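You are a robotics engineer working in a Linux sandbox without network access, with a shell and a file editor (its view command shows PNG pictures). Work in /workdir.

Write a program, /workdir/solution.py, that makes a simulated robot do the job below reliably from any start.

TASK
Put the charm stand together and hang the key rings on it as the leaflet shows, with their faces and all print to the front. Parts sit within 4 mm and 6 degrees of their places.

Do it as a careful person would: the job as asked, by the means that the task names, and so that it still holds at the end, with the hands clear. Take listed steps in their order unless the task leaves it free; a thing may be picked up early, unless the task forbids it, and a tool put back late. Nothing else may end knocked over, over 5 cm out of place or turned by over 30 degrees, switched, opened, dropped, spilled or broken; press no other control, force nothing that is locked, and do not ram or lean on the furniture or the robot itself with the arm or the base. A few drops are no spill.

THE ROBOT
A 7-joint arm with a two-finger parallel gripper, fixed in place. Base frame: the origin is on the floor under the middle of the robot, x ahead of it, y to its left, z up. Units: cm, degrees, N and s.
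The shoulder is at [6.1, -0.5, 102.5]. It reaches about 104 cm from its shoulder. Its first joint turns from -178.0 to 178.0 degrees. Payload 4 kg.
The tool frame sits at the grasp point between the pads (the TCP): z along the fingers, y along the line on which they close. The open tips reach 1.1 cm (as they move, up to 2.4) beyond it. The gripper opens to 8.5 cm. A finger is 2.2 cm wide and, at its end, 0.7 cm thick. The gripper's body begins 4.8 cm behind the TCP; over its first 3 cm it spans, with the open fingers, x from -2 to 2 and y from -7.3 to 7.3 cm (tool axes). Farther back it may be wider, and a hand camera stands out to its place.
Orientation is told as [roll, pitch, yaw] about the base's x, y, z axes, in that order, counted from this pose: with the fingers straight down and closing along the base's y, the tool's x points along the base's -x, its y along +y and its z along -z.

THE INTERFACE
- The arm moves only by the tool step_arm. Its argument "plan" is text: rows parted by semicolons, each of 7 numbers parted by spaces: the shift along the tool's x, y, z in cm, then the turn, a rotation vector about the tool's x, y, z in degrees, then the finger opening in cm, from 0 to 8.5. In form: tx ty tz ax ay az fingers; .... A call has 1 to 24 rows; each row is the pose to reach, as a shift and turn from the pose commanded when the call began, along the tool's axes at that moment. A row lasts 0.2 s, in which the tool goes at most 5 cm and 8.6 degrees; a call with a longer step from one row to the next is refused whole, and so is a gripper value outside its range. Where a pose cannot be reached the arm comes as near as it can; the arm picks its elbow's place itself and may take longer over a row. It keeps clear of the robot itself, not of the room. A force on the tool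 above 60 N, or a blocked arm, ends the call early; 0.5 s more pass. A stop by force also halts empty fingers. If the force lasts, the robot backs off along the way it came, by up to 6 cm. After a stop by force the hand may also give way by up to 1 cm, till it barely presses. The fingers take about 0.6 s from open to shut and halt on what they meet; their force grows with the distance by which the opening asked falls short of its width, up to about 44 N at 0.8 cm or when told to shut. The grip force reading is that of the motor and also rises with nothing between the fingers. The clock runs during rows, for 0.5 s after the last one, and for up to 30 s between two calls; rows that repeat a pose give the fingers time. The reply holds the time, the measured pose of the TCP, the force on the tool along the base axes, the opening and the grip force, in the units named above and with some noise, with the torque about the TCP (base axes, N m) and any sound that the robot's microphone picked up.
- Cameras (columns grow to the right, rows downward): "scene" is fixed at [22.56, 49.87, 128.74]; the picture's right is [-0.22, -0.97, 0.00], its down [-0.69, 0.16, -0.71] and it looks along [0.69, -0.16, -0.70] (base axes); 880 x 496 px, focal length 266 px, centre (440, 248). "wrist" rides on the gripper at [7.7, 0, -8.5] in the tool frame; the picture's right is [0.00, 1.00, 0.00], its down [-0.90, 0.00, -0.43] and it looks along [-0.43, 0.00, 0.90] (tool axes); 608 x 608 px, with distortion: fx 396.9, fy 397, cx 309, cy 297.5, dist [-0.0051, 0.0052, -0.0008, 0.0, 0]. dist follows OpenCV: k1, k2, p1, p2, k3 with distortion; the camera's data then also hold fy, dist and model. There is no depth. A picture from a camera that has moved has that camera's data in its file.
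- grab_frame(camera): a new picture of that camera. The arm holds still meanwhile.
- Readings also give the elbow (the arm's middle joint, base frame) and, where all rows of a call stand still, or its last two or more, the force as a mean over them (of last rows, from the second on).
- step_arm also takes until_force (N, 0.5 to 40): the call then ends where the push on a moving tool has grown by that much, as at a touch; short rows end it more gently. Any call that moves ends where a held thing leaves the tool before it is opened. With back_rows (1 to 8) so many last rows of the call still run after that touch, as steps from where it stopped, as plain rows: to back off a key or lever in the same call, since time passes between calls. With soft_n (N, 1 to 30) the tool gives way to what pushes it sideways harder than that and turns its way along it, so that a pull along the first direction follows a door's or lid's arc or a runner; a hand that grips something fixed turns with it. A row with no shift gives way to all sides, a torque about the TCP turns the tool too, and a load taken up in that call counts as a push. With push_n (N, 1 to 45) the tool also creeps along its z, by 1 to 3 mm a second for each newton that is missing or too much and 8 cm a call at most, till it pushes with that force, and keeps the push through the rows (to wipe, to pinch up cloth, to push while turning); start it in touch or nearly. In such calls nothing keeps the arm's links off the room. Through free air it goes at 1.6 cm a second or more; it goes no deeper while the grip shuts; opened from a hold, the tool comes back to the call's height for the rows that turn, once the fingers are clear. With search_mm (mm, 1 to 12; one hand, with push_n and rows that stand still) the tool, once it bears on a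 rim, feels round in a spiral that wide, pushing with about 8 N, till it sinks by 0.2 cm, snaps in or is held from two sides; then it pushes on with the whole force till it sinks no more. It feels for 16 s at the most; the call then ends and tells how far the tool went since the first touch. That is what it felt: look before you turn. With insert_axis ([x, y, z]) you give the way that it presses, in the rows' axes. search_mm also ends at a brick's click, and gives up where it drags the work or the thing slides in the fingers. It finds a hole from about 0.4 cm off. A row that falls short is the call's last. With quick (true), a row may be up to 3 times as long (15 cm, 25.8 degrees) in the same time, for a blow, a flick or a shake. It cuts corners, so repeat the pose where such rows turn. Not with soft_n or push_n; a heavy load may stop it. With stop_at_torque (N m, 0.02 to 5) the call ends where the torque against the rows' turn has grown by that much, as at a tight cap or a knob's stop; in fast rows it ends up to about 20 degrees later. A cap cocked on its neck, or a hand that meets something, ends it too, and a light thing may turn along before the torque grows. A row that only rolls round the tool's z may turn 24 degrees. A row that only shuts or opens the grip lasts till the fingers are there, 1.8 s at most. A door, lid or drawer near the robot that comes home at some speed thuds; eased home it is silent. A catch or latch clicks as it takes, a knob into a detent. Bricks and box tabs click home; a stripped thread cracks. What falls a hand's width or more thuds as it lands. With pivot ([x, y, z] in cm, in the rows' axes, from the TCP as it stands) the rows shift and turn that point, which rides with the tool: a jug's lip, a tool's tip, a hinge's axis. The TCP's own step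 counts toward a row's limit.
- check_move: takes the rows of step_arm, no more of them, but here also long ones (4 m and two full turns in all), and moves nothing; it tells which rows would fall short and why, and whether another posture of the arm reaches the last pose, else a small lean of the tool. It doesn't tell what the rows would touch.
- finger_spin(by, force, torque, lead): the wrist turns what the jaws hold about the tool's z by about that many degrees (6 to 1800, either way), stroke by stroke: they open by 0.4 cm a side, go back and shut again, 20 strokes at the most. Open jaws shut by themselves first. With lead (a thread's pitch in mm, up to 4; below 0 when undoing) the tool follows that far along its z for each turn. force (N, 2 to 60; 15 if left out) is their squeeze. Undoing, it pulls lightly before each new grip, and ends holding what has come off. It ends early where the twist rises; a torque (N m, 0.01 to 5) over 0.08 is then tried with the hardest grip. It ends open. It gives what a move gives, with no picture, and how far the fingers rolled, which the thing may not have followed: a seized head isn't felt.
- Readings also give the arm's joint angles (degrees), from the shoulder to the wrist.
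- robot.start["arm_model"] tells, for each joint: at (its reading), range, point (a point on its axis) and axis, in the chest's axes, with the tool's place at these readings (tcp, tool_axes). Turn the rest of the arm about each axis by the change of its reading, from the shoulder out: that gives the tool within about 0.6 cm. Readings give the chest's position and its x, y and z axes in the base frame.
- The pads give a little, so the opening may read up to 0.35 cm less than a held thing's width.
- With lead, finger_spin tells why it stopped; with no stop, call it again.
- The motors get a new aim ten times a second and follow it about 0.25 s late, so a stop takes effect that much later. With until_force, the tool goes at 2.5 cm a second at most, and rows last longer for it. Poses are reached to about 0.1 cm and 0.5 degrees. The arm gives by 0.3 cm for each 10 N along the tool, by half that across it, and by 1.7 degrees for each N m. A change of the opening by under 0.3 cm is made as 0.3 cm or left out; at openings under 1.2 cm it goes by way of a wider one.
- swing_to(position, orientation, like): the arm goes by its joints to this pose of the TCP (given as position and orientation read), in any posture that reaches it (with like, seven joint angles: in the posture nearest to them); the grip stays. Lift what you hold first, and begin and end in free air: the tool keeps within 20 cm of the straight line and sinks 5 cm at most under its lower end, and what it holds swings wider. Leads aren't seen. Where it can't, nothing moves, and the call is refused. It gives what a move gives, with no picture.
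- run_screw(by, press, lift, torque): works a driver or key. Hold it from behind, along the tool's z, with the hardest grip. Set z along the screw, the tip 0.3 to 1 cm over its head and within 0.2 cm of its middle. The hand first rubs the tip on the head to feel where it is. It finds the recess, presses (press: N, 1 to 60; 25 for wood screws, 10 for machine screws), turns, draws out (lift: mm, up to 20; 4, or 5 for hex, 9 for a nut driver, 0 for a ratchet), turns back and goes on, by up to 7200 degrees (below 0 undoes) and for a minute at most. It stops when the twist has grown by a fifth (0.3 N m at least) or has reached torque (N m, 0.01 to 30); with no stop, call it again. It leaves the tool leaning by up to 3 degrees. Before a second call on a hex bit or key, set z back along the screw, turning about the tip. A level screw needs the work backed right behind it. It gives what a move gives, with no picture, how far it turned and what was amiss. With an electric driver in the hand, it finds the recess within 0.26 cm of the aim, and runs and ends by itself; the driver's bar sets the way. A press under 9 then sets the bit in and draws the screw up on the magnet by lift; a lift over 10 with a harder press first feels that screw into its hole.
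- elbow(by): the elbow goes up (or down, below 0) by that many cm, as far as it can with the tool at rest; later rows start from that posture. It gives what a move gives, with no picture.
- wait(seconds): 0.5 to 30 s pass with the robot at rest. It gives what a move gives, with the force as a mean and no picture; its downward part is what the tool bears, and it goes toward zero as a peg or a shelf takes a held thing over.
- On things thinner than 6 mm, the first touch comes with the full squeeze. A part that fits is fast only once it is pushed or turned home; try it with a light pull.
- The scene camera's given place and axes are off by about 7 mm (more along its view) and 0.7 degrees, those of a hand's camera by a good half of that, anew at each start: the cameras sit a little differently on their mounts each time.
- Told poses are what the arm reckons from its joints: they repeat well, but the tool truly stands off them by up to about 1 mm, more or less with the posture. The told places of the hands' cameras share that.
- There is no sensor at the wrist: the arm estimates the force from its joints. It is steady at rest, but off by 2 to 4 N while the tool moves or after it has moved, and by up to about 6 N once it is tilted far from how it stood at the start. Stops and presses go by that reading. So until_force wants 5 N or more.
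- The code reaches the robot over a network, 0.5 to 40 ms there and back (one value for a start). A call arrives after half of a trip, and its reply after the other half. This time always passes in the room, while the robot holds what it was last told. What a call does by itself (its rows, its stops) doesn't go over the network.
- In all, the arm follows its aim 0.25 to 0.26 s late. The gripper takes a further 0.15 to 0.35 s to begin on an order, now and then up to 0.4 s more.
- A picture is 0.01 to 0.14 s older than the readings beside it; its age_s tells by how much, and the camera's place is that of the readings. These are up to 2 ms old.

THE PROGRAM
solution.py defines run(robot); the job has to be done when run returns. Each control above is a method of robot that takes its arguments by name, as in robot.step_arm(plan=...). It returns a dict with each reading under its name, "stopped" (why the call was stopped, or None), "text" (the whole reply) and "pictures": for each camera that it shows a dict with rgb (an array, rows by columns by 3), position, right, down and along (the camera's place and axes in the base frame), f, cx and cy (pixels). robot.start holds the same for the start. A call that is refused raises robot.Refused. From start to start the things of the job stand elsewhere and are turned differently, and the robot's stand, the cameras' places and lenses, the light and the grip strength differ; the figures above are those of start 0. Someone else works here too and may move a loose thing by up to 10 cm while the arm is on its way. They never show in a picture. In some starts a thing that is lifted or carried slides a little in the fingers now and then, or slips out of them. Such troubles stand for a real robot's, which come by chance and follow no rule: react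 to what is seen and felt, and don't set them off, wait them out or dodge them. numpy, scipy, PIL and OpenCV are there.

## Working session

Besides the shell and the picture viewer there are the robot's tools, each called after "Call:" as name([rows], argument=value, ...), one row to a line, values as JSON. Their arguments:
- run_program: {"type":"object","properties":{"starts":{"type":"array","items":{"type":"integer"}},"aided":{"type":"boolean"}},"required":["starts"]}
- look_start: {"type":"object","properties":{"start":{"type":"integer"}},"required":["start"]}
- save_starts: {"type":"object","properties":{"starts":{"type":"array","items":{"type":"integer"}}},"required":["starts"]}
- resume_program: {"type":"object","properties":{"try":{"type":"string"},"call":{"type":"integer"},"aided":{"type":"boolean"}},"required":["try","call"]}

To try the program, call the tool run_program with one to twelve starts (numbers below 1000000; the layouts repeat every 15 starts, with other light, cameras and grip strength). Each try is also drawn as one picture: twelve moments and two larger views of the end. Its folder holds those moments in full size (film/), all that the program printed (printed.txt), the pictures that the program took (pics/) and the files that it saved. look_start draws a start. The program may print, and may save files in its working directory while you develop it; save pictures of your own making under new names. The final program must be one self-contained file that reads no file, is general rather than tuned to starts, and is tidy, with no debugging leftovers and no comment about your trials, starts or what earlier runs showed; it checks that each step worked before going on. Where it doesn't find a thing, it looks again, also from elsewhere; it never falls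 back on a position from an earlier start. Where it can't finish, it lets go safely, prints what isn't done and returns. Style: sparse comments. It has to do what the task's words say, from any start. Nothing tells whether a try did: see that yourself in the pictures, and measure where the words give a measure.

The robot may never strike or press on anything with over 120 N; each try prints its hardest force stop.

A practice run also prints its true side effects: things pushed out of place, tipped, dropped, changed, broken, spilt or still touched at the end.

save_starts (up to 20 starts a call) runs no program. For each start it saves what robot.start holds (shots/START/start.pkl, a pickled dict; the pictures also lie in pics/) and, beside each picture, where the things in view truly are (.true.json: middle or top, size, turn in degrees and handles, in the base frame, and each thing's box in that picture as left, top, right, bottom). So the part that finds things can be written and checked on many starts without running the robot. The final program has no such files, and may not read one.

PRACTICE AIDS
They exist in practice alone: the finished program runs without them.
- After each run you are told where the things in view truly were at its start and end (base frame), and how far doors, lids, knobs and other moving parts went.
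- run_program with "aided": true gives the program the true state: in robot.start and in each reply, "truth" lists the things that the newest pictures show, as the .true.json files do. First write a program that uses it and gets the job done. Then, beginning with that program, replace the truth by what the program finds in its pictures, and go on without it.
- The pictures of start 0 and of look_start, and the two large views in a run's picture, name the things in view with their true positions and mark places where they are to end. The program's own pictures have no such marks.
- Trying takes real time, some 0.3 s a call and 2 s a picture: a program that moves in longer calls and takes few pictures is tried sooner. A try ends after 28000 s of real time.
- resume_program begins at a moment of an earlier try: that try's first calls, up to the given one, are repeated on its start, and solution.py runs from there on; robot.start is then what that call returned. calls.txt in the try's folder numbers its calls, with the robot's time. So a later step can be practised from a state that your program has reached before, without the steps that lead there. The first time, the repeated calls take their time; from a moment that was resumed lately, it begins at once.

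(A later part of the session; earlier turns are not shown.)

```bash
cd /workdir && sed -n 1,380p dev/src/f_job.py
```

```text
# ---------------------------------------------------------------- the job

LOOKOUTS = [(55, 42, 124, 35), (30, 36, 122, 25), (30, 60, 126, 42), (8, 62, 126, 42), (0, 45, 122, 32)]
DETOURS = [(0, 0, 0, 0), (9, -5, 4, 3), (-9, 4, -3, -4)]
SLIPS = steps_grid(x=(-0.1, 0, 0.1), z=np.arange(-4, 0.6, 0.1), b=np.arange(-10, 10.1))
SWINGS = steps_grid(x=np.arange(-0.45, 0.5, 0.15), z=np.arange(-4, 0.6, 0.12), b=np.arange(-36, 37, 1.2))
TWISTS = steps_grid(y=np.arange(-0.9, 1.0, 0.1), b=np.arange(-7.5, 8, 2.5), c=np.arange(-30, 31, 3))
JOLTS = steps_grid(**dict.fromkeys('xyz', np.arange(-0.45, 0.5, 0.15)))
MISFITS = steps_grid(x=np.arange(-0.6, 0.7, 0.2), y=np.arange(-0.6, 0.7, 0.2), z=np.arange(0, 1.7, 0.2),
                     b=(-4, -2, 0, 2, 4))
SCANT, BRUSH = 0.03, -0.29
CHARM_COLOURS = ('orange', 'yellow', 'green', 'blue')


def lookout(azimuth, radius, height, tilt):
    return aim_eye(SHOULDER * (1, 1, 0) + heading(azimuth) * radius + Z * height, azimuth, tilt)


class Job:
    def __init__(self, robot):
        self.arm, self.world = Arm(robot), World()
        add = self.world.add
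        self.base = add('base', BASE)
        self.panel_block, self.board_block = add('panel holder', PANEL_BLOCK), add('rail holder', BOARD_BLOCK)
        self.tag_block, self.rack = add('tag holder', TAG_BLOCK), add('key ring holder', RACK)
        self.panels = [add('side panel', PANEL, T, self.panel_block) for T in PANEL_SEATS]
        self.boards = [add(name, shape, T, self.board_block) for name, shape, T in
                       zip(('rail', 'rail', 'header'), (RAIL, RAIL, HEADER), BOARD_SEATS)]
        self.tag = add('price tag', TAG, TAG_SEAT, self.tag_block)
        self.dishes = [add(colour + ' dish', DISH, colour=colour) for colour in ('pink', 'green')]
        self.charms = [add('key ring', CAT, shift(x, y, 0.4), self.rack) for x, y in RACK_SLOTS]
        self.leaflet = add('leaflet', LEAFLET)
        for colour in ('pink', 'teal'):
            add('pot', POT, colour=colour)
        self.sites = [self.base, self.panel_block, self.board_block, self.tag_block, self.rack]
        self.parts = [*self.panels, *self.boards, *self.dishes, self.tag, *self.charms]
        self.load, self.way, self.held, self.home = None, None, None, None
        self.laying, self.stirred = False, False

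    # ---- seeing

    def find(self, root, plan):
        shape, rest, yaws, where, others = self.world.whole(root), flat(0, 0, 0), range(0, 360, 3), 1.0, ()
        if root is self.leaflet:
            rest, yaws, where = LEAFLET_REST, range(-120, 0, 2), norm(plan.grid - SHOULDER[:2]) > 72
        elif root.colour:
            tint = plan.mean(TABLE + root.shape.P[0, 2], lambda v, uv: v.sample(uv, tinted(v, root.colour)))
            P = np.dstack([plan.grid, np.full(tint.shape, TABLE + 2)])
            others = self.world.solids([root])
            patch = cv2.blur(tint, (11, 11)) - 1.3 * cv2.blur(tint, (35, 35))
            yaws, where = [0], np.maximum(patch, 0) * (distances(others, P, 0) > 1)
        guesses = plan.guesses(shape, rest, yaws, 6, where)
        if root in (self.rack, self.tag_block):
            guesses = [T for T in both_ways(guesses) if T[:3, 1] @ (T[:3, 3] - SHOULDER) > 0]
        if root is self.leaflet:
            guesses = [T @ shift(x) for T in guesses for x in (-3, 0, 3)]
        return best_fit(plan.views, shape, guesses, {DISH: 0.38, POT: 0.3}.get(root.shape, 0.5), others)

    def sort_charms(self, views):
        """Two key rings of each colour, told by the order of their hues."""
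        hues, brow = [], steps_grid(x=(-1.4, -1.1, -0.8, 0.8, 1.1, 1.4), y=(-0.2, 0, 0.2), z=(2, 2.4, 2.8))[:, :3]
        for charm in self.charms:
            P = carry(charm.T, brow)
            colours = np.concatenate([v.sample(uv)[v.open_at(uv)] for v, uv in [(v, v.project(P)) for v in views]])
            hue, strength, _ = cv2.cvtColor(colours[None] / 255, cv2.COLOR_RGB2HSV)[0].T
            hues.append(np.median((hue[strength >= np.median(strength)] + 30) % 360))
        for rank, i in enumerate(np.argsort(hues)):
            self.charms[i].colour = CHARM_COLOURS[rank // 2]
            self.charms[i].name = self.charms[i].colour + ' key ring'
            self.charms[i].shape = BEAR if self.charms[i].colour in ('yellow', 'blue') else CAT
        debug('hues', np.round(hues), [c.colour for c in self.charms])

    def overview(self, attempt):
        """Pictures of the whole table, from other places at each attempt."""
        arm, views = self.arm, []
        if self.load is None:
            arm.grip = 8.5
        self.rise()
        arm.repose(self.perch(), 0)
        for spot in np.add(LOOKOUTS, DETOURS[attempt]) + np.multiply((0, 8, 8, 0), self.load is not None):
            self.travel(raised(lookout(*spot), 0))
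            views.append(arm.picture())
        return views

    def close_views(self, middle, distance, eyes):
        """Pictures from three sides, not those of the `eyes` so far, that show the most of what lies round `middle`."""
        solids, options, chosen = self.world.solids(), [], []
        around = middle + steps_grid(x=(-5, 0, 5), y=(-5, 0, 5), z=[1])[:, :3]
        for side, tilt, d in itertools.product(range(-45, 46, 15), (20, 35, 50, 65, 80), (distance, distance - 5)):
            back = -aim(middle, bearing(middle) + side, tilt)[:3, :3] @ LENS[:3, :3] @ (0, -0.2, 0.98)
            T = aim_eye(middle + d * back, bearing(middle) + side, tilt)
            reachable = reach_margin(T) > 1 and carry(T, -WRIST_BACK * Z)[0] > 0
            if reachable and clearance(solids, hand_balls(8.5), [T])[0] > 3:
                hidden = np.any([blocked(middle + d * back, around, *solid) for solid in solids], 0).mean()
                options.append((hidden + abs(side) / 500 + tilt / 300 + (d < distance) / 20, middle + d * back, T))
        for _ in range(min(3, len(options))):
            _, eye, T = min(options, key=lambda o: o[0] - min([0.5] + [norm(o[1] - e) / distance for e in eyes]))
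            eyes.append(eye)
            chosen.append(T)
        self.arm.grip, views = 8.5, []
        for T in sorted(chosen, key=lambda T: bearing(T[:3, 3])):
            with contextlib.suppress(Trouble):
                self.travel(T)
                views.append(self.arm.picture())
        return views

    def survey(self):
        arm = self.arm
        arm.move(raised(arm.T, 116))
        for attempt in range(len(DETOURS)):
            views = self.overview(attempt)
            if arm.lens is None:
                arm.mount, arm.lens = calibrate(views)
            if arm.lens is not None:
                self.take_stock(views, [t for t in self.world.things if t.parent is None])
                if all(t.known for t in self.sites + self.parts):
                    self.sort_charms(views)
                    for part in self.parts:
                        part.tint = tint_of(views, part.shape, part.T, self.world.solids([part]))
                    return arm.picture()
        raise Trouble('these were not found: ' + ', '.join(t.name for t in self.sites + self.dishes if not t.known))

    def take_stock(self, views, roots):
        plan = Plan(views)
        for root in roots:
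            T = self.find(root, plan)
            if T is not None:
                root.steady = root.lost and span([root.local, T])[-1] < 1
                root.local, root.lost = T, False
            debug('found', root.name, None if T is None else (T[:3, 3].round(2), round(yaw_of(T), 1)))

    def seek(self):
        """Finds the things that aren't where they were; a holder that isn't found has lost its parts."""
        for attempt in range(len(DETOURS)):
            lost = [site for site in self.sites if site.lost]
            if lost:
                self.take_stock(self.overview(attempt), lost)
        if self.base.lost:
            raise Trouble('the base is not found')
        for part in self.parts:
            if part.parent in self.sites and part.parent.lost:
                self.lose(part)
        for site in self.sites:
            site.lost = False
        for part in self.parts:
            if part.lost and self.load is None:
                self.locate(part)

    def whereabouts(self, part):
        """Places to look for a part: where it was last, under that, and wherever else its colour shows."""
        likeliest, last = (carry(T, part.shape.middle) for T in (part.hints[0], part.T))
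        if likeliest[2] > TABLE + 8:
            yield likeliest
        yield from [np.r_[last[:2], TABLE + 1]] * 2
        plan, radius = Plan(self.overview(0)), part.shape.radius
        like = plan.mean(TABLE + 1, lambda v, uv: v.sample(uv, likeness(v, part.tint, radius / 2)))
        like = cv2.blur(like, (int(radius / plan.cell),) * 2) * (np.abs(norm(plan.grid - SHOULDER[:2]) - 66) < 28)
        for thing in self.parts:
            if thing.known:
                like *= box_distance(np.dstack([plan.grid, 0 * like + thing.T[2, 3]]), thing.T, thing.shape.boxes) > 2
        for _, xy in plan.peaks(like, 4, 14):
            yield np.r_[xy, TABLE + 1]

    def align(self, views, middle):
        """Makes the pictures agree with one another by the holders round `middle`."""
        world = self.world
        near = sorted(self.sites, key=lambda site: norm(site.T[:3, 3] - middle))[:3]
        frames = register(views, [(world.whole(site), site.T, world.solids(world.family(site))) for site in near])
        for site, T in zip(near, frames):
            site.local = T

    def locate(self, part):
        shape, world, eyes = part.shape, self.world, []
        for middle in self.whereabouts(part):
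            views = self.close_views(middle, 24 + shape.radius, eyes)
            if not views:
                continue
            self.align(views, middle)
            T = find_fallen(views, shape, part.tint, middle, [t for t in world.things if t.known], part.hints)
            if T is not None:
                part.local = T @ frame(R=turn(Z * -yaw_of(T) * T[2, 2] * (shape is DISH)))
                debug('located', part.name, carry(T, shape.middle).round(1), 'axes up', T[2, :3].round(2))
                part.lost, part.fallen, part.hints = False, True, []
                return
        part.lost, part.local = False, None
        raise Trouble('the %s is not found' % part.name)

    def lose(self, part, *hints):
        part.put(part.T)
        part.place, part.lost, part.hints = None, True, [*hints, part.T]

    def look(self, root):
        """Updates where a thing stands, with all that it carries."""
        view = self.arm.picture()
        others = self.world.solids([t for t in self.world.family(root) if not t.hung])
        axes = frame(carry(root.T, root.shape.middle * (root in self.parts)))
        if root.fallen:
            T, fit = hunt([view], root.shape, root.T, (0.05, 0.05, 0.03, 0.1, 0.1, 0.2), JOLTS, others, axes, 0.6)
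        else:
            shape = self.world.whole(root)
            T, fit = hunt([view], shape, root.T, (0.7, 0.7, 0.1, 0.1, 0.1, 2), NUDGES, others, axes, 0.58)
        debug('look', root.name, gap(root.T, T).round(2), round(fit.share, 2), round(fit.weakest, 2), fit.seen)
        share = fit.weakest if root in self.sites and not root.steady else fit.share
        if share < (0.28 if span([root.T, T])[-1] < 0.7 and not root.fallen else 0.5):
            root.lost = True
            if root in self.parts:
                self.lose(root)
            raise Trouble('the %s is not where it was' % root.name)
        root.local, root.lost = T, False
        return view

    def examine(self, part, views):
        """Updates how a part sits on what carries it; False if it isn't seen there."""
        if part.hung:
            part.local = part.place @ shift(y=-0.3)
            axes, spread, steps = part.T @ shift(z=CHARM_WEIGHT_Z), (0.1, 0.4, 0.03, 0.4, 5, 8), TWISTS
        else:
            axes, spread, steps = part.T @ frame(part.shape.middle), (0.3, 0.3, 0.3, 2, 2, 2), MISFITS
        enough = 0.95 if part in self.boards else 0.8
        T, fit = hunt(views, part.shape, part.T, spread, steps, self.world.solids([part]), axes, enough)
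        debug('seen', part.name, (gap(part.T, T) if part.place is None else misfit(part.shape, self.base.T @ part.place, T)).round(2), round(fit.share, 2), fit.seen)
        if fit.share > 0.55 and part.place is not None:
            part.put(T, self.base)
            if part.seated() and not part.hung:
                part.local = part.place
        return fit.share > 0.55

    def look_at_load(self, view):
        """Finds how the load sits in the fingers: it can slide and turn between the pads, mostly downwards."""
        part, expected = self.load, view.tool @ self.held
        pads = view.tool @ shift(z=tip_reach(view.width) - 1)
        across = np.cross(pads[:3, 1], Z - 0.01 * pads[:3, 2])
        across /= norm(across)
        axes = frame(pads[:3, 3], np.c_[across, pads[:3, 1], np.cross(across, pads[:3, 1])])
        T, fit, deepest = None, None, -4.1 if part in self.panels + self.boards else -1.7
        if part in self.boards:
            T, fit = settle([view], part.shape, expected, (0.08, 0.03, 0.15, 0.2, 0.4, 0.2), axes=axes)
        for slips in [SWINGS] if part in self.panels else [SLIPS, SWINGS]:
            if fit is None or fit.share < 0.6:
                T, fit = hunt([view.unmasked()], part.shape, expected, (0.08, 0.03, 0.4, 0.2, 1.5, 0.2),
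                              slips[slips[:, 2] > deepest], (), axes)
        d = gap(axes, T @ inv(expected) @ axes)
        debug('load', d.round(2), round(fit.share, 2), fit.seen, round(self.arm.width, 2))
        slid = norm(d[:3]) > 0.3 or abs(d[4]) > 2.5
        debug('! load unseen' if fit.share < (0.65 if slid else 0.55) else 'SLID') if slid or fit.share < 0.55 else 0
        if fit.share > (0.65 if slid else 0.55):
            part.local = inv(view.tool) @ T
            self.held = part.local if slid else self.held

    # ---- planning

    def steps(self):
        """The leaflet's steps: the parts that may be used, and the place."""
        steps = [(self.panels, place) for place in PANEL_PLACES[::-1]]
        steps += list(zip((self.boards[1::-1], self.boards[1::-1], self.boards[2:]), BOARD_PLACES))
        steps += [([dish], DISH_PLACES[dish.colour]) for dish in self.dishes] + [([self.tag], TAG_PLACE)]
        return steps + [([c for c in self.charms if c.colour == colour], place) for colour, place in CHARM_PLACES]

    def standing(self, parts):
        """Those that still wait where they stood; of the rails, only the one that is to go first."""
        return [p for p in parts if p.parent is not self.base and not p.fallen][:1 if parts[0].shape is RAIL else 2]

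    def best_way(self, parts, place):
        """The merit, the part and the way; the merit is below 0 if the hand can't do it."""
        best = -np.inf, None, None
        for part in parts:
            solids, options = self.world.solids([part]), list(ways(part.shape, place))
            if part.fallen or part in self.panels:
                options += further_ways(part.shape, place)
            for way in sorted(options, key=lambda way: way.cost):
                if best[0] < way.merit(1.5):
                    room = way.room_to_take(part.shape, part.T, solids) - 2 * self.has_failed(part, way)
                    if best[0] < way.merit(room):
                        room = min(room, way.room_to_set(self.base.T, solids))
                        best = max(best, (way.merit(room), part, way), key=lambda option: option[0])
        return best

    @staticmethod
    def has_failed(part, way):
        return sum(np.allclose(way.take, take) for take in part.missed) > (part.parent is not None)

    def best_rest(self, part, site):
        """The merit, a way to lay a part down better on that site, and how it will lie there."""
        solids, shape = self.world.solids([part]), part.shape
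        takes = [(way, way.room_to_take(shape, part.T, solids)) for way in holds(shape)
                 if not self.has_failed(part, way)]
        best = -np.inf, None, None
        for choice in rests(shape):
            if best[0] > SCANT or any(span([site.T @ lying, part.T])[-1] < 8 for _, lying in choice):
                break
            for (loose, lying), (hold, room) in itertools.product(choice, takes):
                if hold.merit(room) > max(best[0], BRUSH):
                    way = hold.along(straight_down(loose))
                    merit = way.merit(min(room, way.room_to_set(site.T, solids), way.room_to_open(site.T, solids)))
                    best = max(best, (merit, way, lying), key=lambda option: option[0])
        return best

    def prospect(self, base):
        """How well all the steps could be done if the base stood there."""
        saved = [(t, t.parent, t.local) for t in self.world.things]
        self.base.local, merits = base, []
        for parts, place in self.steps():
            value, part, _ = self.best_way(self.standing(parts), place)
            part.parent, part.local = self.base, place
            merits.append(value)
        for thing, parent, local in saved:
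            thing.parent, thing.local = parent, local
        return np.minimum(merits, 0.6).sum()

    # ---- moving

    def bulk(self, load, grasp=None):
        """The hand and its load as spheres."""
        balls = hand_balls(max(self.arm.width, self.arm.grip))
        if load is not None:
            P = carry(load.local if grasp is None else inv(grasp), load.shape.outline)
            balls = np.r_[balls, np.c_[P, 0 * P[:, 0]]]
        return balls

    def route(self, start, goal, load=None, grasp=None):
        return route(self.world.solids([load]), self.bulk(load, grasp), start, goal)

    def ease(self, q, waypoints):
        """1 if the arm can follow the waypoints from that posture well off its limits and the things; less if not."""
        chain = self.arm.chain
        poses = path_poses(waypoints, 3)
        angles, joints = (a[len(poses) > 3:] for a in chain.follow(q, poses))
        limits = np.minimum(angles - chain.range[:, 0], chain.range[:, 1] - angles)[:, [0, 1, 2, 4, 5, 6]].min()
        forearm = np.array([joints[:, 3] * t + joints[:, 5] * (1 - t) for t in np.linspace(0, 1, 8)])
        room = distances(self.world.solids(), forearm, 5.5).min()
        return min(1, limits / 15, room / 3, (joints[:, 3, 2].min() - 95) / 12)

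    def perch(self):
        return lookout(bearing(self.arm.T[:3, 3]), 54, 126 + 8 * (self.load is not None), 36)

    def rise(self):
        """Takes the hand up above everything, by the way that is easiest on the joints."""
        arm = self.arm
        for _ in range(3):
            perch = self.perch()
            if arm.T[2, 3] < perch[2, 3] - 2:
                untwisted = frame(perch[:3, 3], turn_between(arm.T[:3, 2], perch[:3, 2]) @ arm.T[:3, :3])
                goals = [raised(between(arm.T, perch, t), perch[2, 3] - 1) for t in (0.7, 0.4, 0.1)] + [untwisted]
                routes = [[arm.T, *self.route(arm.T, T, self.load)] for T in [perch, *goals] if reach_margin(T) > 0]
                best = max(routes, key=lambda r: min(0.5, self.ease(arm.q, r)) + 9 * arm.reaches(path_poses(r, 3)))
                arm.move(*best[1:], rest=3)
            if arm.T[2, 3] > perch[2, 3] - 8:
                return
            self.sidestep()
        raise Trouble('the arm was stopped on its way up')

    def sidestep(self):
        """Moves the hand outwards, for when the arm has come too near the robot's own stand."""
        arm, solids = self.arm, self.world.solids([self.load])
        for angle in (0, -45, 45, -90, 90):
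            goal = frame(12 * heading(bearing(arm.T[:3, 3]) + angle) + 5 * Z) @ arm.T
            room = clearance(solids, self.bulk(self.load), path_poses([arm.T, goal], 2))
            if room.min() >= min(room[0], 2) and arm.reaches(path_poses([arm.T, goal], 2)):
                arm.move(goal, step=2)
                return

    def limber(self, waypoints, enough=1.0):
        """Changes the arm's posture, high above the table, if the waypoints ahead ask for it."""
        arm, perch, options = self.arm, self.perch(), []

        def ahead(T):
            return [T, *self.route(T, waypoints[0], self.load), *waypoints]

        path = ahead(arm.T)
        now = self.ease(arm.q, path) if arm.reaches(path_poses(path, 3)) else -0.3
        for hub in (perch, raised(frame(perch[:3, 3], waypoints[0][:3, :3]), 0)):
            if max([now] + [1.5 * option[0] for option in options]) < enough and reach_margin(hub) > 0:
                path, postures = ahead(hub), arm.chain.postures(hub)
                options += [(self.ease(q, path) - 0.15 * (q[5] < 0), hub, kind) for kind, q in enumerate(postures)]
        options = sorted([option for option in options if option[0] > now + 0.1], key=lambda option: -option[0])
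        debug('ease', round(now, 2), np.round([o[0] for o in options[:5]], 2)) if now < 0 or options else 0
        for _, hub, kind in options[:5]:
            self.rise()
```

```bash
cd /workdir && sed -n 380,730p dev/src/f_job.py
```

```text
            self.rise()
            if arm.repose(hub, kind) and arm.reaches(path_poses(ahead(arm.T), 3)):
                return
            debug('! posture')

    def travel(self, goal, *then):
        self.limber([goal, *then], 0.15)
        if not self.arm.move(*self.route(self.arm.T, goal, self.load), rest=3):
            raise Trouble('the arm was stopped on its way')

    # ---- the base

    def turn_base(self):
        """Slides the base round till its front is towards the robot and all its places can be reached."""
        for _ in range(6):
            slides = Slides(self.base.T, self.world.solids([self.base]))
            goals = list(slides.goals(6))
            worth = [self.prospect(slides.frame(goal)) - 0.05 * i for i, goal in enumerate(goals)]
            legs = slides.legs(goals[np.argmax(worth)]) if goals else []
            debug('slide', np.round(worth, 2), [len(p) for _, p in legs])
            if not legs or (abs(wrap(yaw_of(self.base.T) - yaw_of(legs[-1][1][-1]))) < 25
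                            and self.prospect(self.base.T) > max(worth) - 0.1):
                return
            self.slide(*legs[0])

    def slide(self, grasp, path):
        arm, base = self.arm, self.base
        arm.grip = WALL_OPENING
        hover = shift(z=5) @ grasp
        self.limber([path[0] @ hover] + [T @ grasp for T in path] + [path[-1] @ hover])
        self.travel(base.T @ hover)
        self.look(base)
        entry = shift(np.sign(grasp[0, 3]) * ((WALL_OPENING - WALL) / 2 - 0.13)) @ grasp
        arm.move(base.T @ shift(z=WALL_DEPTH + 0.8) @ entry, step=2)
        self.look(base)
        arm.move(base.T @ shift(z=WALL_DEPTH + 0.5) @ entry)
        arm.move(base.T @ entry, step=0.4, until_force=10)
        if gap(base.T, arm.T @ inv(entry))[2] < 0.3:
            arm.fingers(0)
            arm.picture()
            if abs(arm.width - WALL) < 0.4 and norm(gap(path[0], base.T)[:3]) < 1:
                arm.move(*[T @ grasp for T in path[1:]], step=1.0, angle=3)
                base.local = arm.T @ inv(grasp)
            arm.fingers(WALL + 0.4)
        arm.move(shift(z=5) @ arm.T, step=1.5)
        self.look(base)

    # ---- the parts

    def grip(self, part, way):
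        arm, planned = self.arm, part.T
        arm.grip = way.opening
        part.missed.append(way.take)
        self.travel(part.T @ way.standoff, *way.taking(part.T))
        view = self.look(part.root)
        if norm(gap(planned, part.T)[:3]) > 1:
            part.missed.pop()
            raise Trouble('the %s has moved' % part.name)
        standoff, _, take, _ = way.taking(part.T)
        arm.move(standoff, take, step=1.5, until_force=12)
        reached = span([arm.T, take])[-1] < 0.8
        if reached:
            arm.fingers(0)
        if not reached or abs(arm.width - way.width) > 0.45:
            arm.fingers(way.opening)
            arm.move(standoff, step=1.5)
            if part.parent is None or not self.examine(part, [view, arm.picture()]):
                self.lose(part)
            raise Trouble('the %s was not gripped' % part.name)
        d = gap(np.eye(4), inv(arm.T) @ part.T @ way.take)
        debug('held', d.round(2), arm.width)
        self.home = part.T
        part.parent, part.local, part.place, part.missed = arm, nudge(d * (1, 0, 1, 0, 1, 0)) @ inv(way.grasp), None, []
        self.load, self.held, self.way, arm.span = part, part.local, way, arm.width

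    def take(self, part, way, site, laying=False):
        taking, setting, self.laying = way.taking(part.T), way.setting(site.T), laying
        self.limber([*taking, *self.route(taking[-1], setting[0], part, way.grasp), *setting])
        self.grip(part, way)
        self.lift()

    def lift(self):
        arm, part = self.arm, self.load
        goal = part.T[2, 3] + 3.5
        for _ in range(3):
            if goal - part.T[2, 3] > 0.5:
                arm.move(shift(z=goal - part.T[2, 3]) @ arm.T, step=1.0, until_force=25)
                self.look_at_load(arm.picture())

    def holding(self, T, site):
        """The tool's frame that brings the load to T in the frame of a site."""
        return site.T @ T @ inv(self.load.local)

    def lower(self, part, way, site):
        """Lowers the part into its seat; where it catches, it is rocked about under a light pressure."""
        arm, place = self.arm, way.path[-1]

        def above(T):
            return gap(site.T @ T, part.T)[2]

        if above(way.path[2]) > -0.5:
            arm.move(self.holding(way.path[2], site), step=0.7, until_force=8)
        for T in [T for T in way.path[3:-1] if above(T) > -0.5] + [shift(z=-0.4) @ place]:
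            sways, last = way.sways, np.inf
            while not arm.move(self.holding(T, site), step=0.4, angle=2, until_force=7, free=False):
                debug('off', gap(site.T @ place, part.T).round(2))
                stuck, last = above(T) > last - 0.4, above(T)
                if above(place) < (way.doubt if stuck else 0.35):
                    return True
                sways = sways[1:] if stuck else way.sways
                if not sways:
                    return False
                arm.rows([self.holding(shift(z=last - 0.15) @ T @ nudge(d), site) for d in sways[0]], free=False)
        debug('off free', gap(site.T @ place, part.T).round(2))
        with contextlib.suppress(Trouble):
            self.look(site)
            return norm(gap(site.T @ place, part.T)[:2]) < 1
        return False

    def insert(self, part, way, site):
        if part in self.charms:
            return all(self.arm.move(self.holding(T, site), step=0.8, until_force=8) for T in way.path[2:])
        return self.lower(part, way, site)

    def deliver(self, part, way, site):
        arm = self.arm
        self.travel(*[self.holding(T, site) for T in way.path])
        self.look_at_load(self.look(site))
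        for _ in range(3):
            arm.move(self.holding(way.path[1], site), step=1.0)
            self.look_at_load(self.look(site))
            if self.insert(part, way, site):
                return
            debug('! again')
        arm.move(self.holding(way.path[1], site), step=1.0)
        raise Trouble('the %s does not go in' % part.name)

    def reseat(self, part, place):
        """Takes hold of a part that sits badly and presses it home; a board may be wedged and first comes out level."""
        _, part, way = self.best_way([part], place)
        self.grip(part, way)
        if part in self.boards:
            level, clear = (self.holding(T, self.base) for T in (shift(z=LAP / 2 + 0.1) @ place, way.path[1]))
            self.arm.move(level, clear, step=0.4, angle=1, until_force=25)
            self.deliver(part, way, self.base)
        else:
            self.insert(part, way, self.base)

    def release(self, parent, local):
        arm, part = self.arm, self.load
        part.parent, part.local, self.load, arm.span = parent, local, None, 0
        arm.fingers(self.way.release)
        arm.move(arm.T @ shift(z=-STANDOFF), step=1.5)

    def lay_anew(self, part, way, site, lying):
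        """Lays a fallen part down where, and so that, it is better to take."""
        arm = self.arm
        debug('RELAY', part.name, way.width, carry(way.grasp, Z * 2).round(1), way.grasp[:3, 2].round(2), lying[:3, 1:3].T.round(1).tolist())
        way.release = way.opening
        self.take(part, way, site, laying=True)
        self.travel(*[self.holding(T, site) for T in way.path])
        self.look_at_load(arm.picture())
        arm.move(*[self.holding(T, site) for T in way.path[1:3]], step=1.0, until_force=10)
        arm.move(self.holding(way.path[-1], site), step=0.5, until_force=6)
        self.release(site, lying)
        self.lose(part)
        self.locate(part)

    def fetch(self, parts, place):
        """Takes one of the parts, a fallen one first, in a way that suits the place."""
        for _ in range(5):
            free = [p for p in parts if p.place is None and p.known]
            if not free:
                raise Trouble('there is no %s for it' % parts[0].name)
            standing = self.standing(free)
            merit, part, way = self.best_way([p for p in free if p.fallen] or standing, place)
            if part.fallen and merit < SCANT:
                site = self.base if part in self.panels + self.boards else self.panel_block
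                rest_merit, rest_way, lying = self.best_rest(part, site)
                debug('rest', round(rest_merit, 2))
                if rest_merit > (SCANT if standing else max(merit, BRUSH)):
                    self.lay_anew(part, rest_way, site, lying)
                    continue
                if standing:
                    merit, part, way = self.best_way(standing, place)
            if merit < (BRUSH if part.fallen else 3 * BRUSH):
                if part.fallen:
                    self.lose(part)
                raise Trouble('the %s is where the hand cannot take it' % part.name)
            debug('STEP', part.name, round(merit, 2), 'tilt', round(np.degrees(np.arccos(-way.grasp[2, 2]))), way.width, round(way.cost, 1))
            self.take(part, way, self.base)
            for other in free:
                if other.fallen and other is not part:
                    self.lose(other)
            return
        raise Trouble('the %s does not come to lie right' % parts[0].name)

    def assemble(self, parts, place):
        """One step of the leaflet."""
        part = next((p for p in parts if p.place is place), None)
        again = part is not None
        if not again:
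            if self.load is None:
                self.fetch(parts, place)
            part = self.load
            self.deliver(part, self.way, self.base)
        elif not (part.hung or part.seated()):
            self.reseat(part, place)
        if self.load is None:
            self.travel(self.viewpoint(part))
        else:
            part.place, part.fallen = place, False
            self.release(self.base, place)
        self.check(part, self.look(self.base))
        if not (part.hung or part.seated(0.55 if again else 0.4)):
            raise Trouble('the %s is not quite in its place' % part.name)

    def check(self, part, view):
        """Finds how a part sits in its place, if need be with a second look; a board's height shows from the front."""
        seen_from = inv(self.base.T) @ view.cam
        if self.examine(part, [view]) and (part.hung or part.seated()) and part not in self.boards:
            return
        with contextlib.suppress(Trouble):
            self.travel(self.viewpoint(part))
        views, part.local = [self.look(self.base), view], part.place
        view.remount(inv(view.told) @ self.base.T @ seen_from)
        if not (self.examine(part, views) or self.examine(part, views[:1])):
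            self.lose(part)
            raise Trouble('the %s is not in its place' % part.name)

    def viewpoint(self, part):
        p = carry(part.place, part.shape.middle)
        return self.base.T @ aim_eye(np.array([0.5 * p[0], -22, 0.7 * p[2] + 20]), 90, 62)

    def push_ring(self, place, depth):
        """Two finger tips astride the peg push the ring along it, which also squares it."""
        stops = [self.base.T @ place @ shift(y=y) @ RING_PUSH for y in (-1.3, depth, depth - 0.6)]
        self.arm.move(stops[0], step=1.0, until_force=8)
        self.arm.move(stops[1], step=0.2, until_force=8)
        self.arm.move(stops[2], step=0.2, rest=0)

    def draw_ring(self, place, depth):
        """Takes a ring that hangs square by its sides, which centres it on the peg, and draws it to the front."""
        arm = self.arm
        before, at, lifted, drawn, clear = (self.base.T @ place @ shift(y=y, z=z) @ RING_PINCH for y, z in
                                            ((-1.8, 0), (min(depth, 0.8), 0), (depth, 0.08), (-0.5, 0.08), (-1.8, 0)))
        arm.grip = RING_WIDTH + 1.3
        if arm.move(before, step=1.0, until_force=8):
            arm.move(at, step=0.4, until_force=8)
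            arm.fingers(RING_WIDTH - 0.2)
            arm.move(lifted, drawn, step=0.2, until_force=8)
            arm.fingers(RING_WIDTH + 1.3)
        arm.move(clear, step=0.6, rest=0)

    def straighten(self, charm, place):
        """Brings a key ring to its place along the peg, square and upright."""
        depth = -0.15
        if not charm.hung:
            self.assemble([charm], place)
        for _ in range(12):
            self.arm.grip = FORK
            self.travel(self.base.T @ place @ shift(y=-3.5) @ RING_PUSH)
            self.check(charm, self.look(self.base))
            _, y, _, _, roll, twist = misfit(charm.shape, place, charm.local)
            if -0.25 < y < 0.18 and abs(twist) < 3.3 and abs(roll) < 4:
                return
            self.stirred = True
            if abs(twist) < 5 and (y > 0.18 or abs(roll) > 4):
                debug('! draw')
                self.draw_ring(place, y)
                depth = -0.3
            else:
                depth = min(max(depth + 0.1, y + 0.05), 1.0)
                debug('push', round(depth, 2))
                self.push_ring(place, depth)
        raise Trouble('the %s does not hang square' % charm.name)

    def tidy(self, places):
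        """Goes over the key rings that hang in these places till none needs a touch, as one may stir the next."""
        charms = [(charm, place) for place in places for charm in self.charms if charm.place is place]
        for _ in range(4):
            self.stirred = False
            charms = [(charm, place) for charm, place in charms if self.persist(self.straighten, charm, place)]
            if not self.stirred:
                return

    # ---- the whole

    def let_go(self):
        """Sets the load down where it came from or, failing that, on what lies below."""
        arm, part = self.arm, self.load
        if part is None:
            return
        for seat in PANEL_SEATS:
            if part in self.panels and span([self.panel_block.T @ seat, self.home])[-1] < 2:
                with contextlib.suppress(Trouble):
                    self.deliver(part, self.way.along(heel_first(self.way.grasp, seat), PANEL_SWAYS), self.panel_block)
                    return self.release(self.panel_block, seat)
        with contextlib.suppress(Trouble):
            self.travel(shift(z=4) @ self.home @ inv(part.local))
        with contextlib.suppress(Trouble):
            arm.move(shift(z=TABLE - carry(part.T, part.shape.outline)[:, 2].min()) @ arm.T, step=0.6, until_force=6)
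        self.release(None, part.T)
        self.lose(part, self.home)

    def persist(self, step, *args):
        """Does a step; where it goes wrong, looks for what is lost and tries again. False if it stays undone."""
        arm = self.arm
        for attempt in range(7):
            try:
                self.seek()
                step(*args)
                return True
            except (Trouble, arm.robot.Refused) as trouble:
                print('Trouble: %s.' % trouble)
            if arm.slipped:
                part, self.load, arm.span = self.load, None, 0
                debug('! DROP', part.name, part.T[:3, 3].round(1))
                self.lose(part, self.home)
                arm.move(arm.T @ shift(z=-5), shift(z=5) @ arm.T @ shift(z=-5), step=1.5, until_force=15)
            elif attempt in (3, 6) or self.laying:
                self.let_go()
        return False

    def build(self):
        self.survey()
        self.persist(self.turn_base)
        pegs = []
        for parts, place in self.steps():
            if not self.persist(self.assemble, parts, place) and parts[0].shape in (PANEL, RAIL):
                return
            if parts[0] in self.charms:
                pegs.append(place)
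                if len(pegs) % len(PEGS) == 0:
                    self.tidy(pegs)

    def report(self):
        undone = [part.name for part in self.parts if part.place is None or not part.seated(0.5)]
        print('Not in place: ' + ', '.join(undone) if undone else 'The stand is built and the key rings are hung.')


def run(robot):
    job = Job(robot)
    for stage in (job.build, job.let_go, job.rise):
        try:
            stage()
        except Exception as trouble:
            print('Stopped: %s.' % trouble)
    job.report()
```

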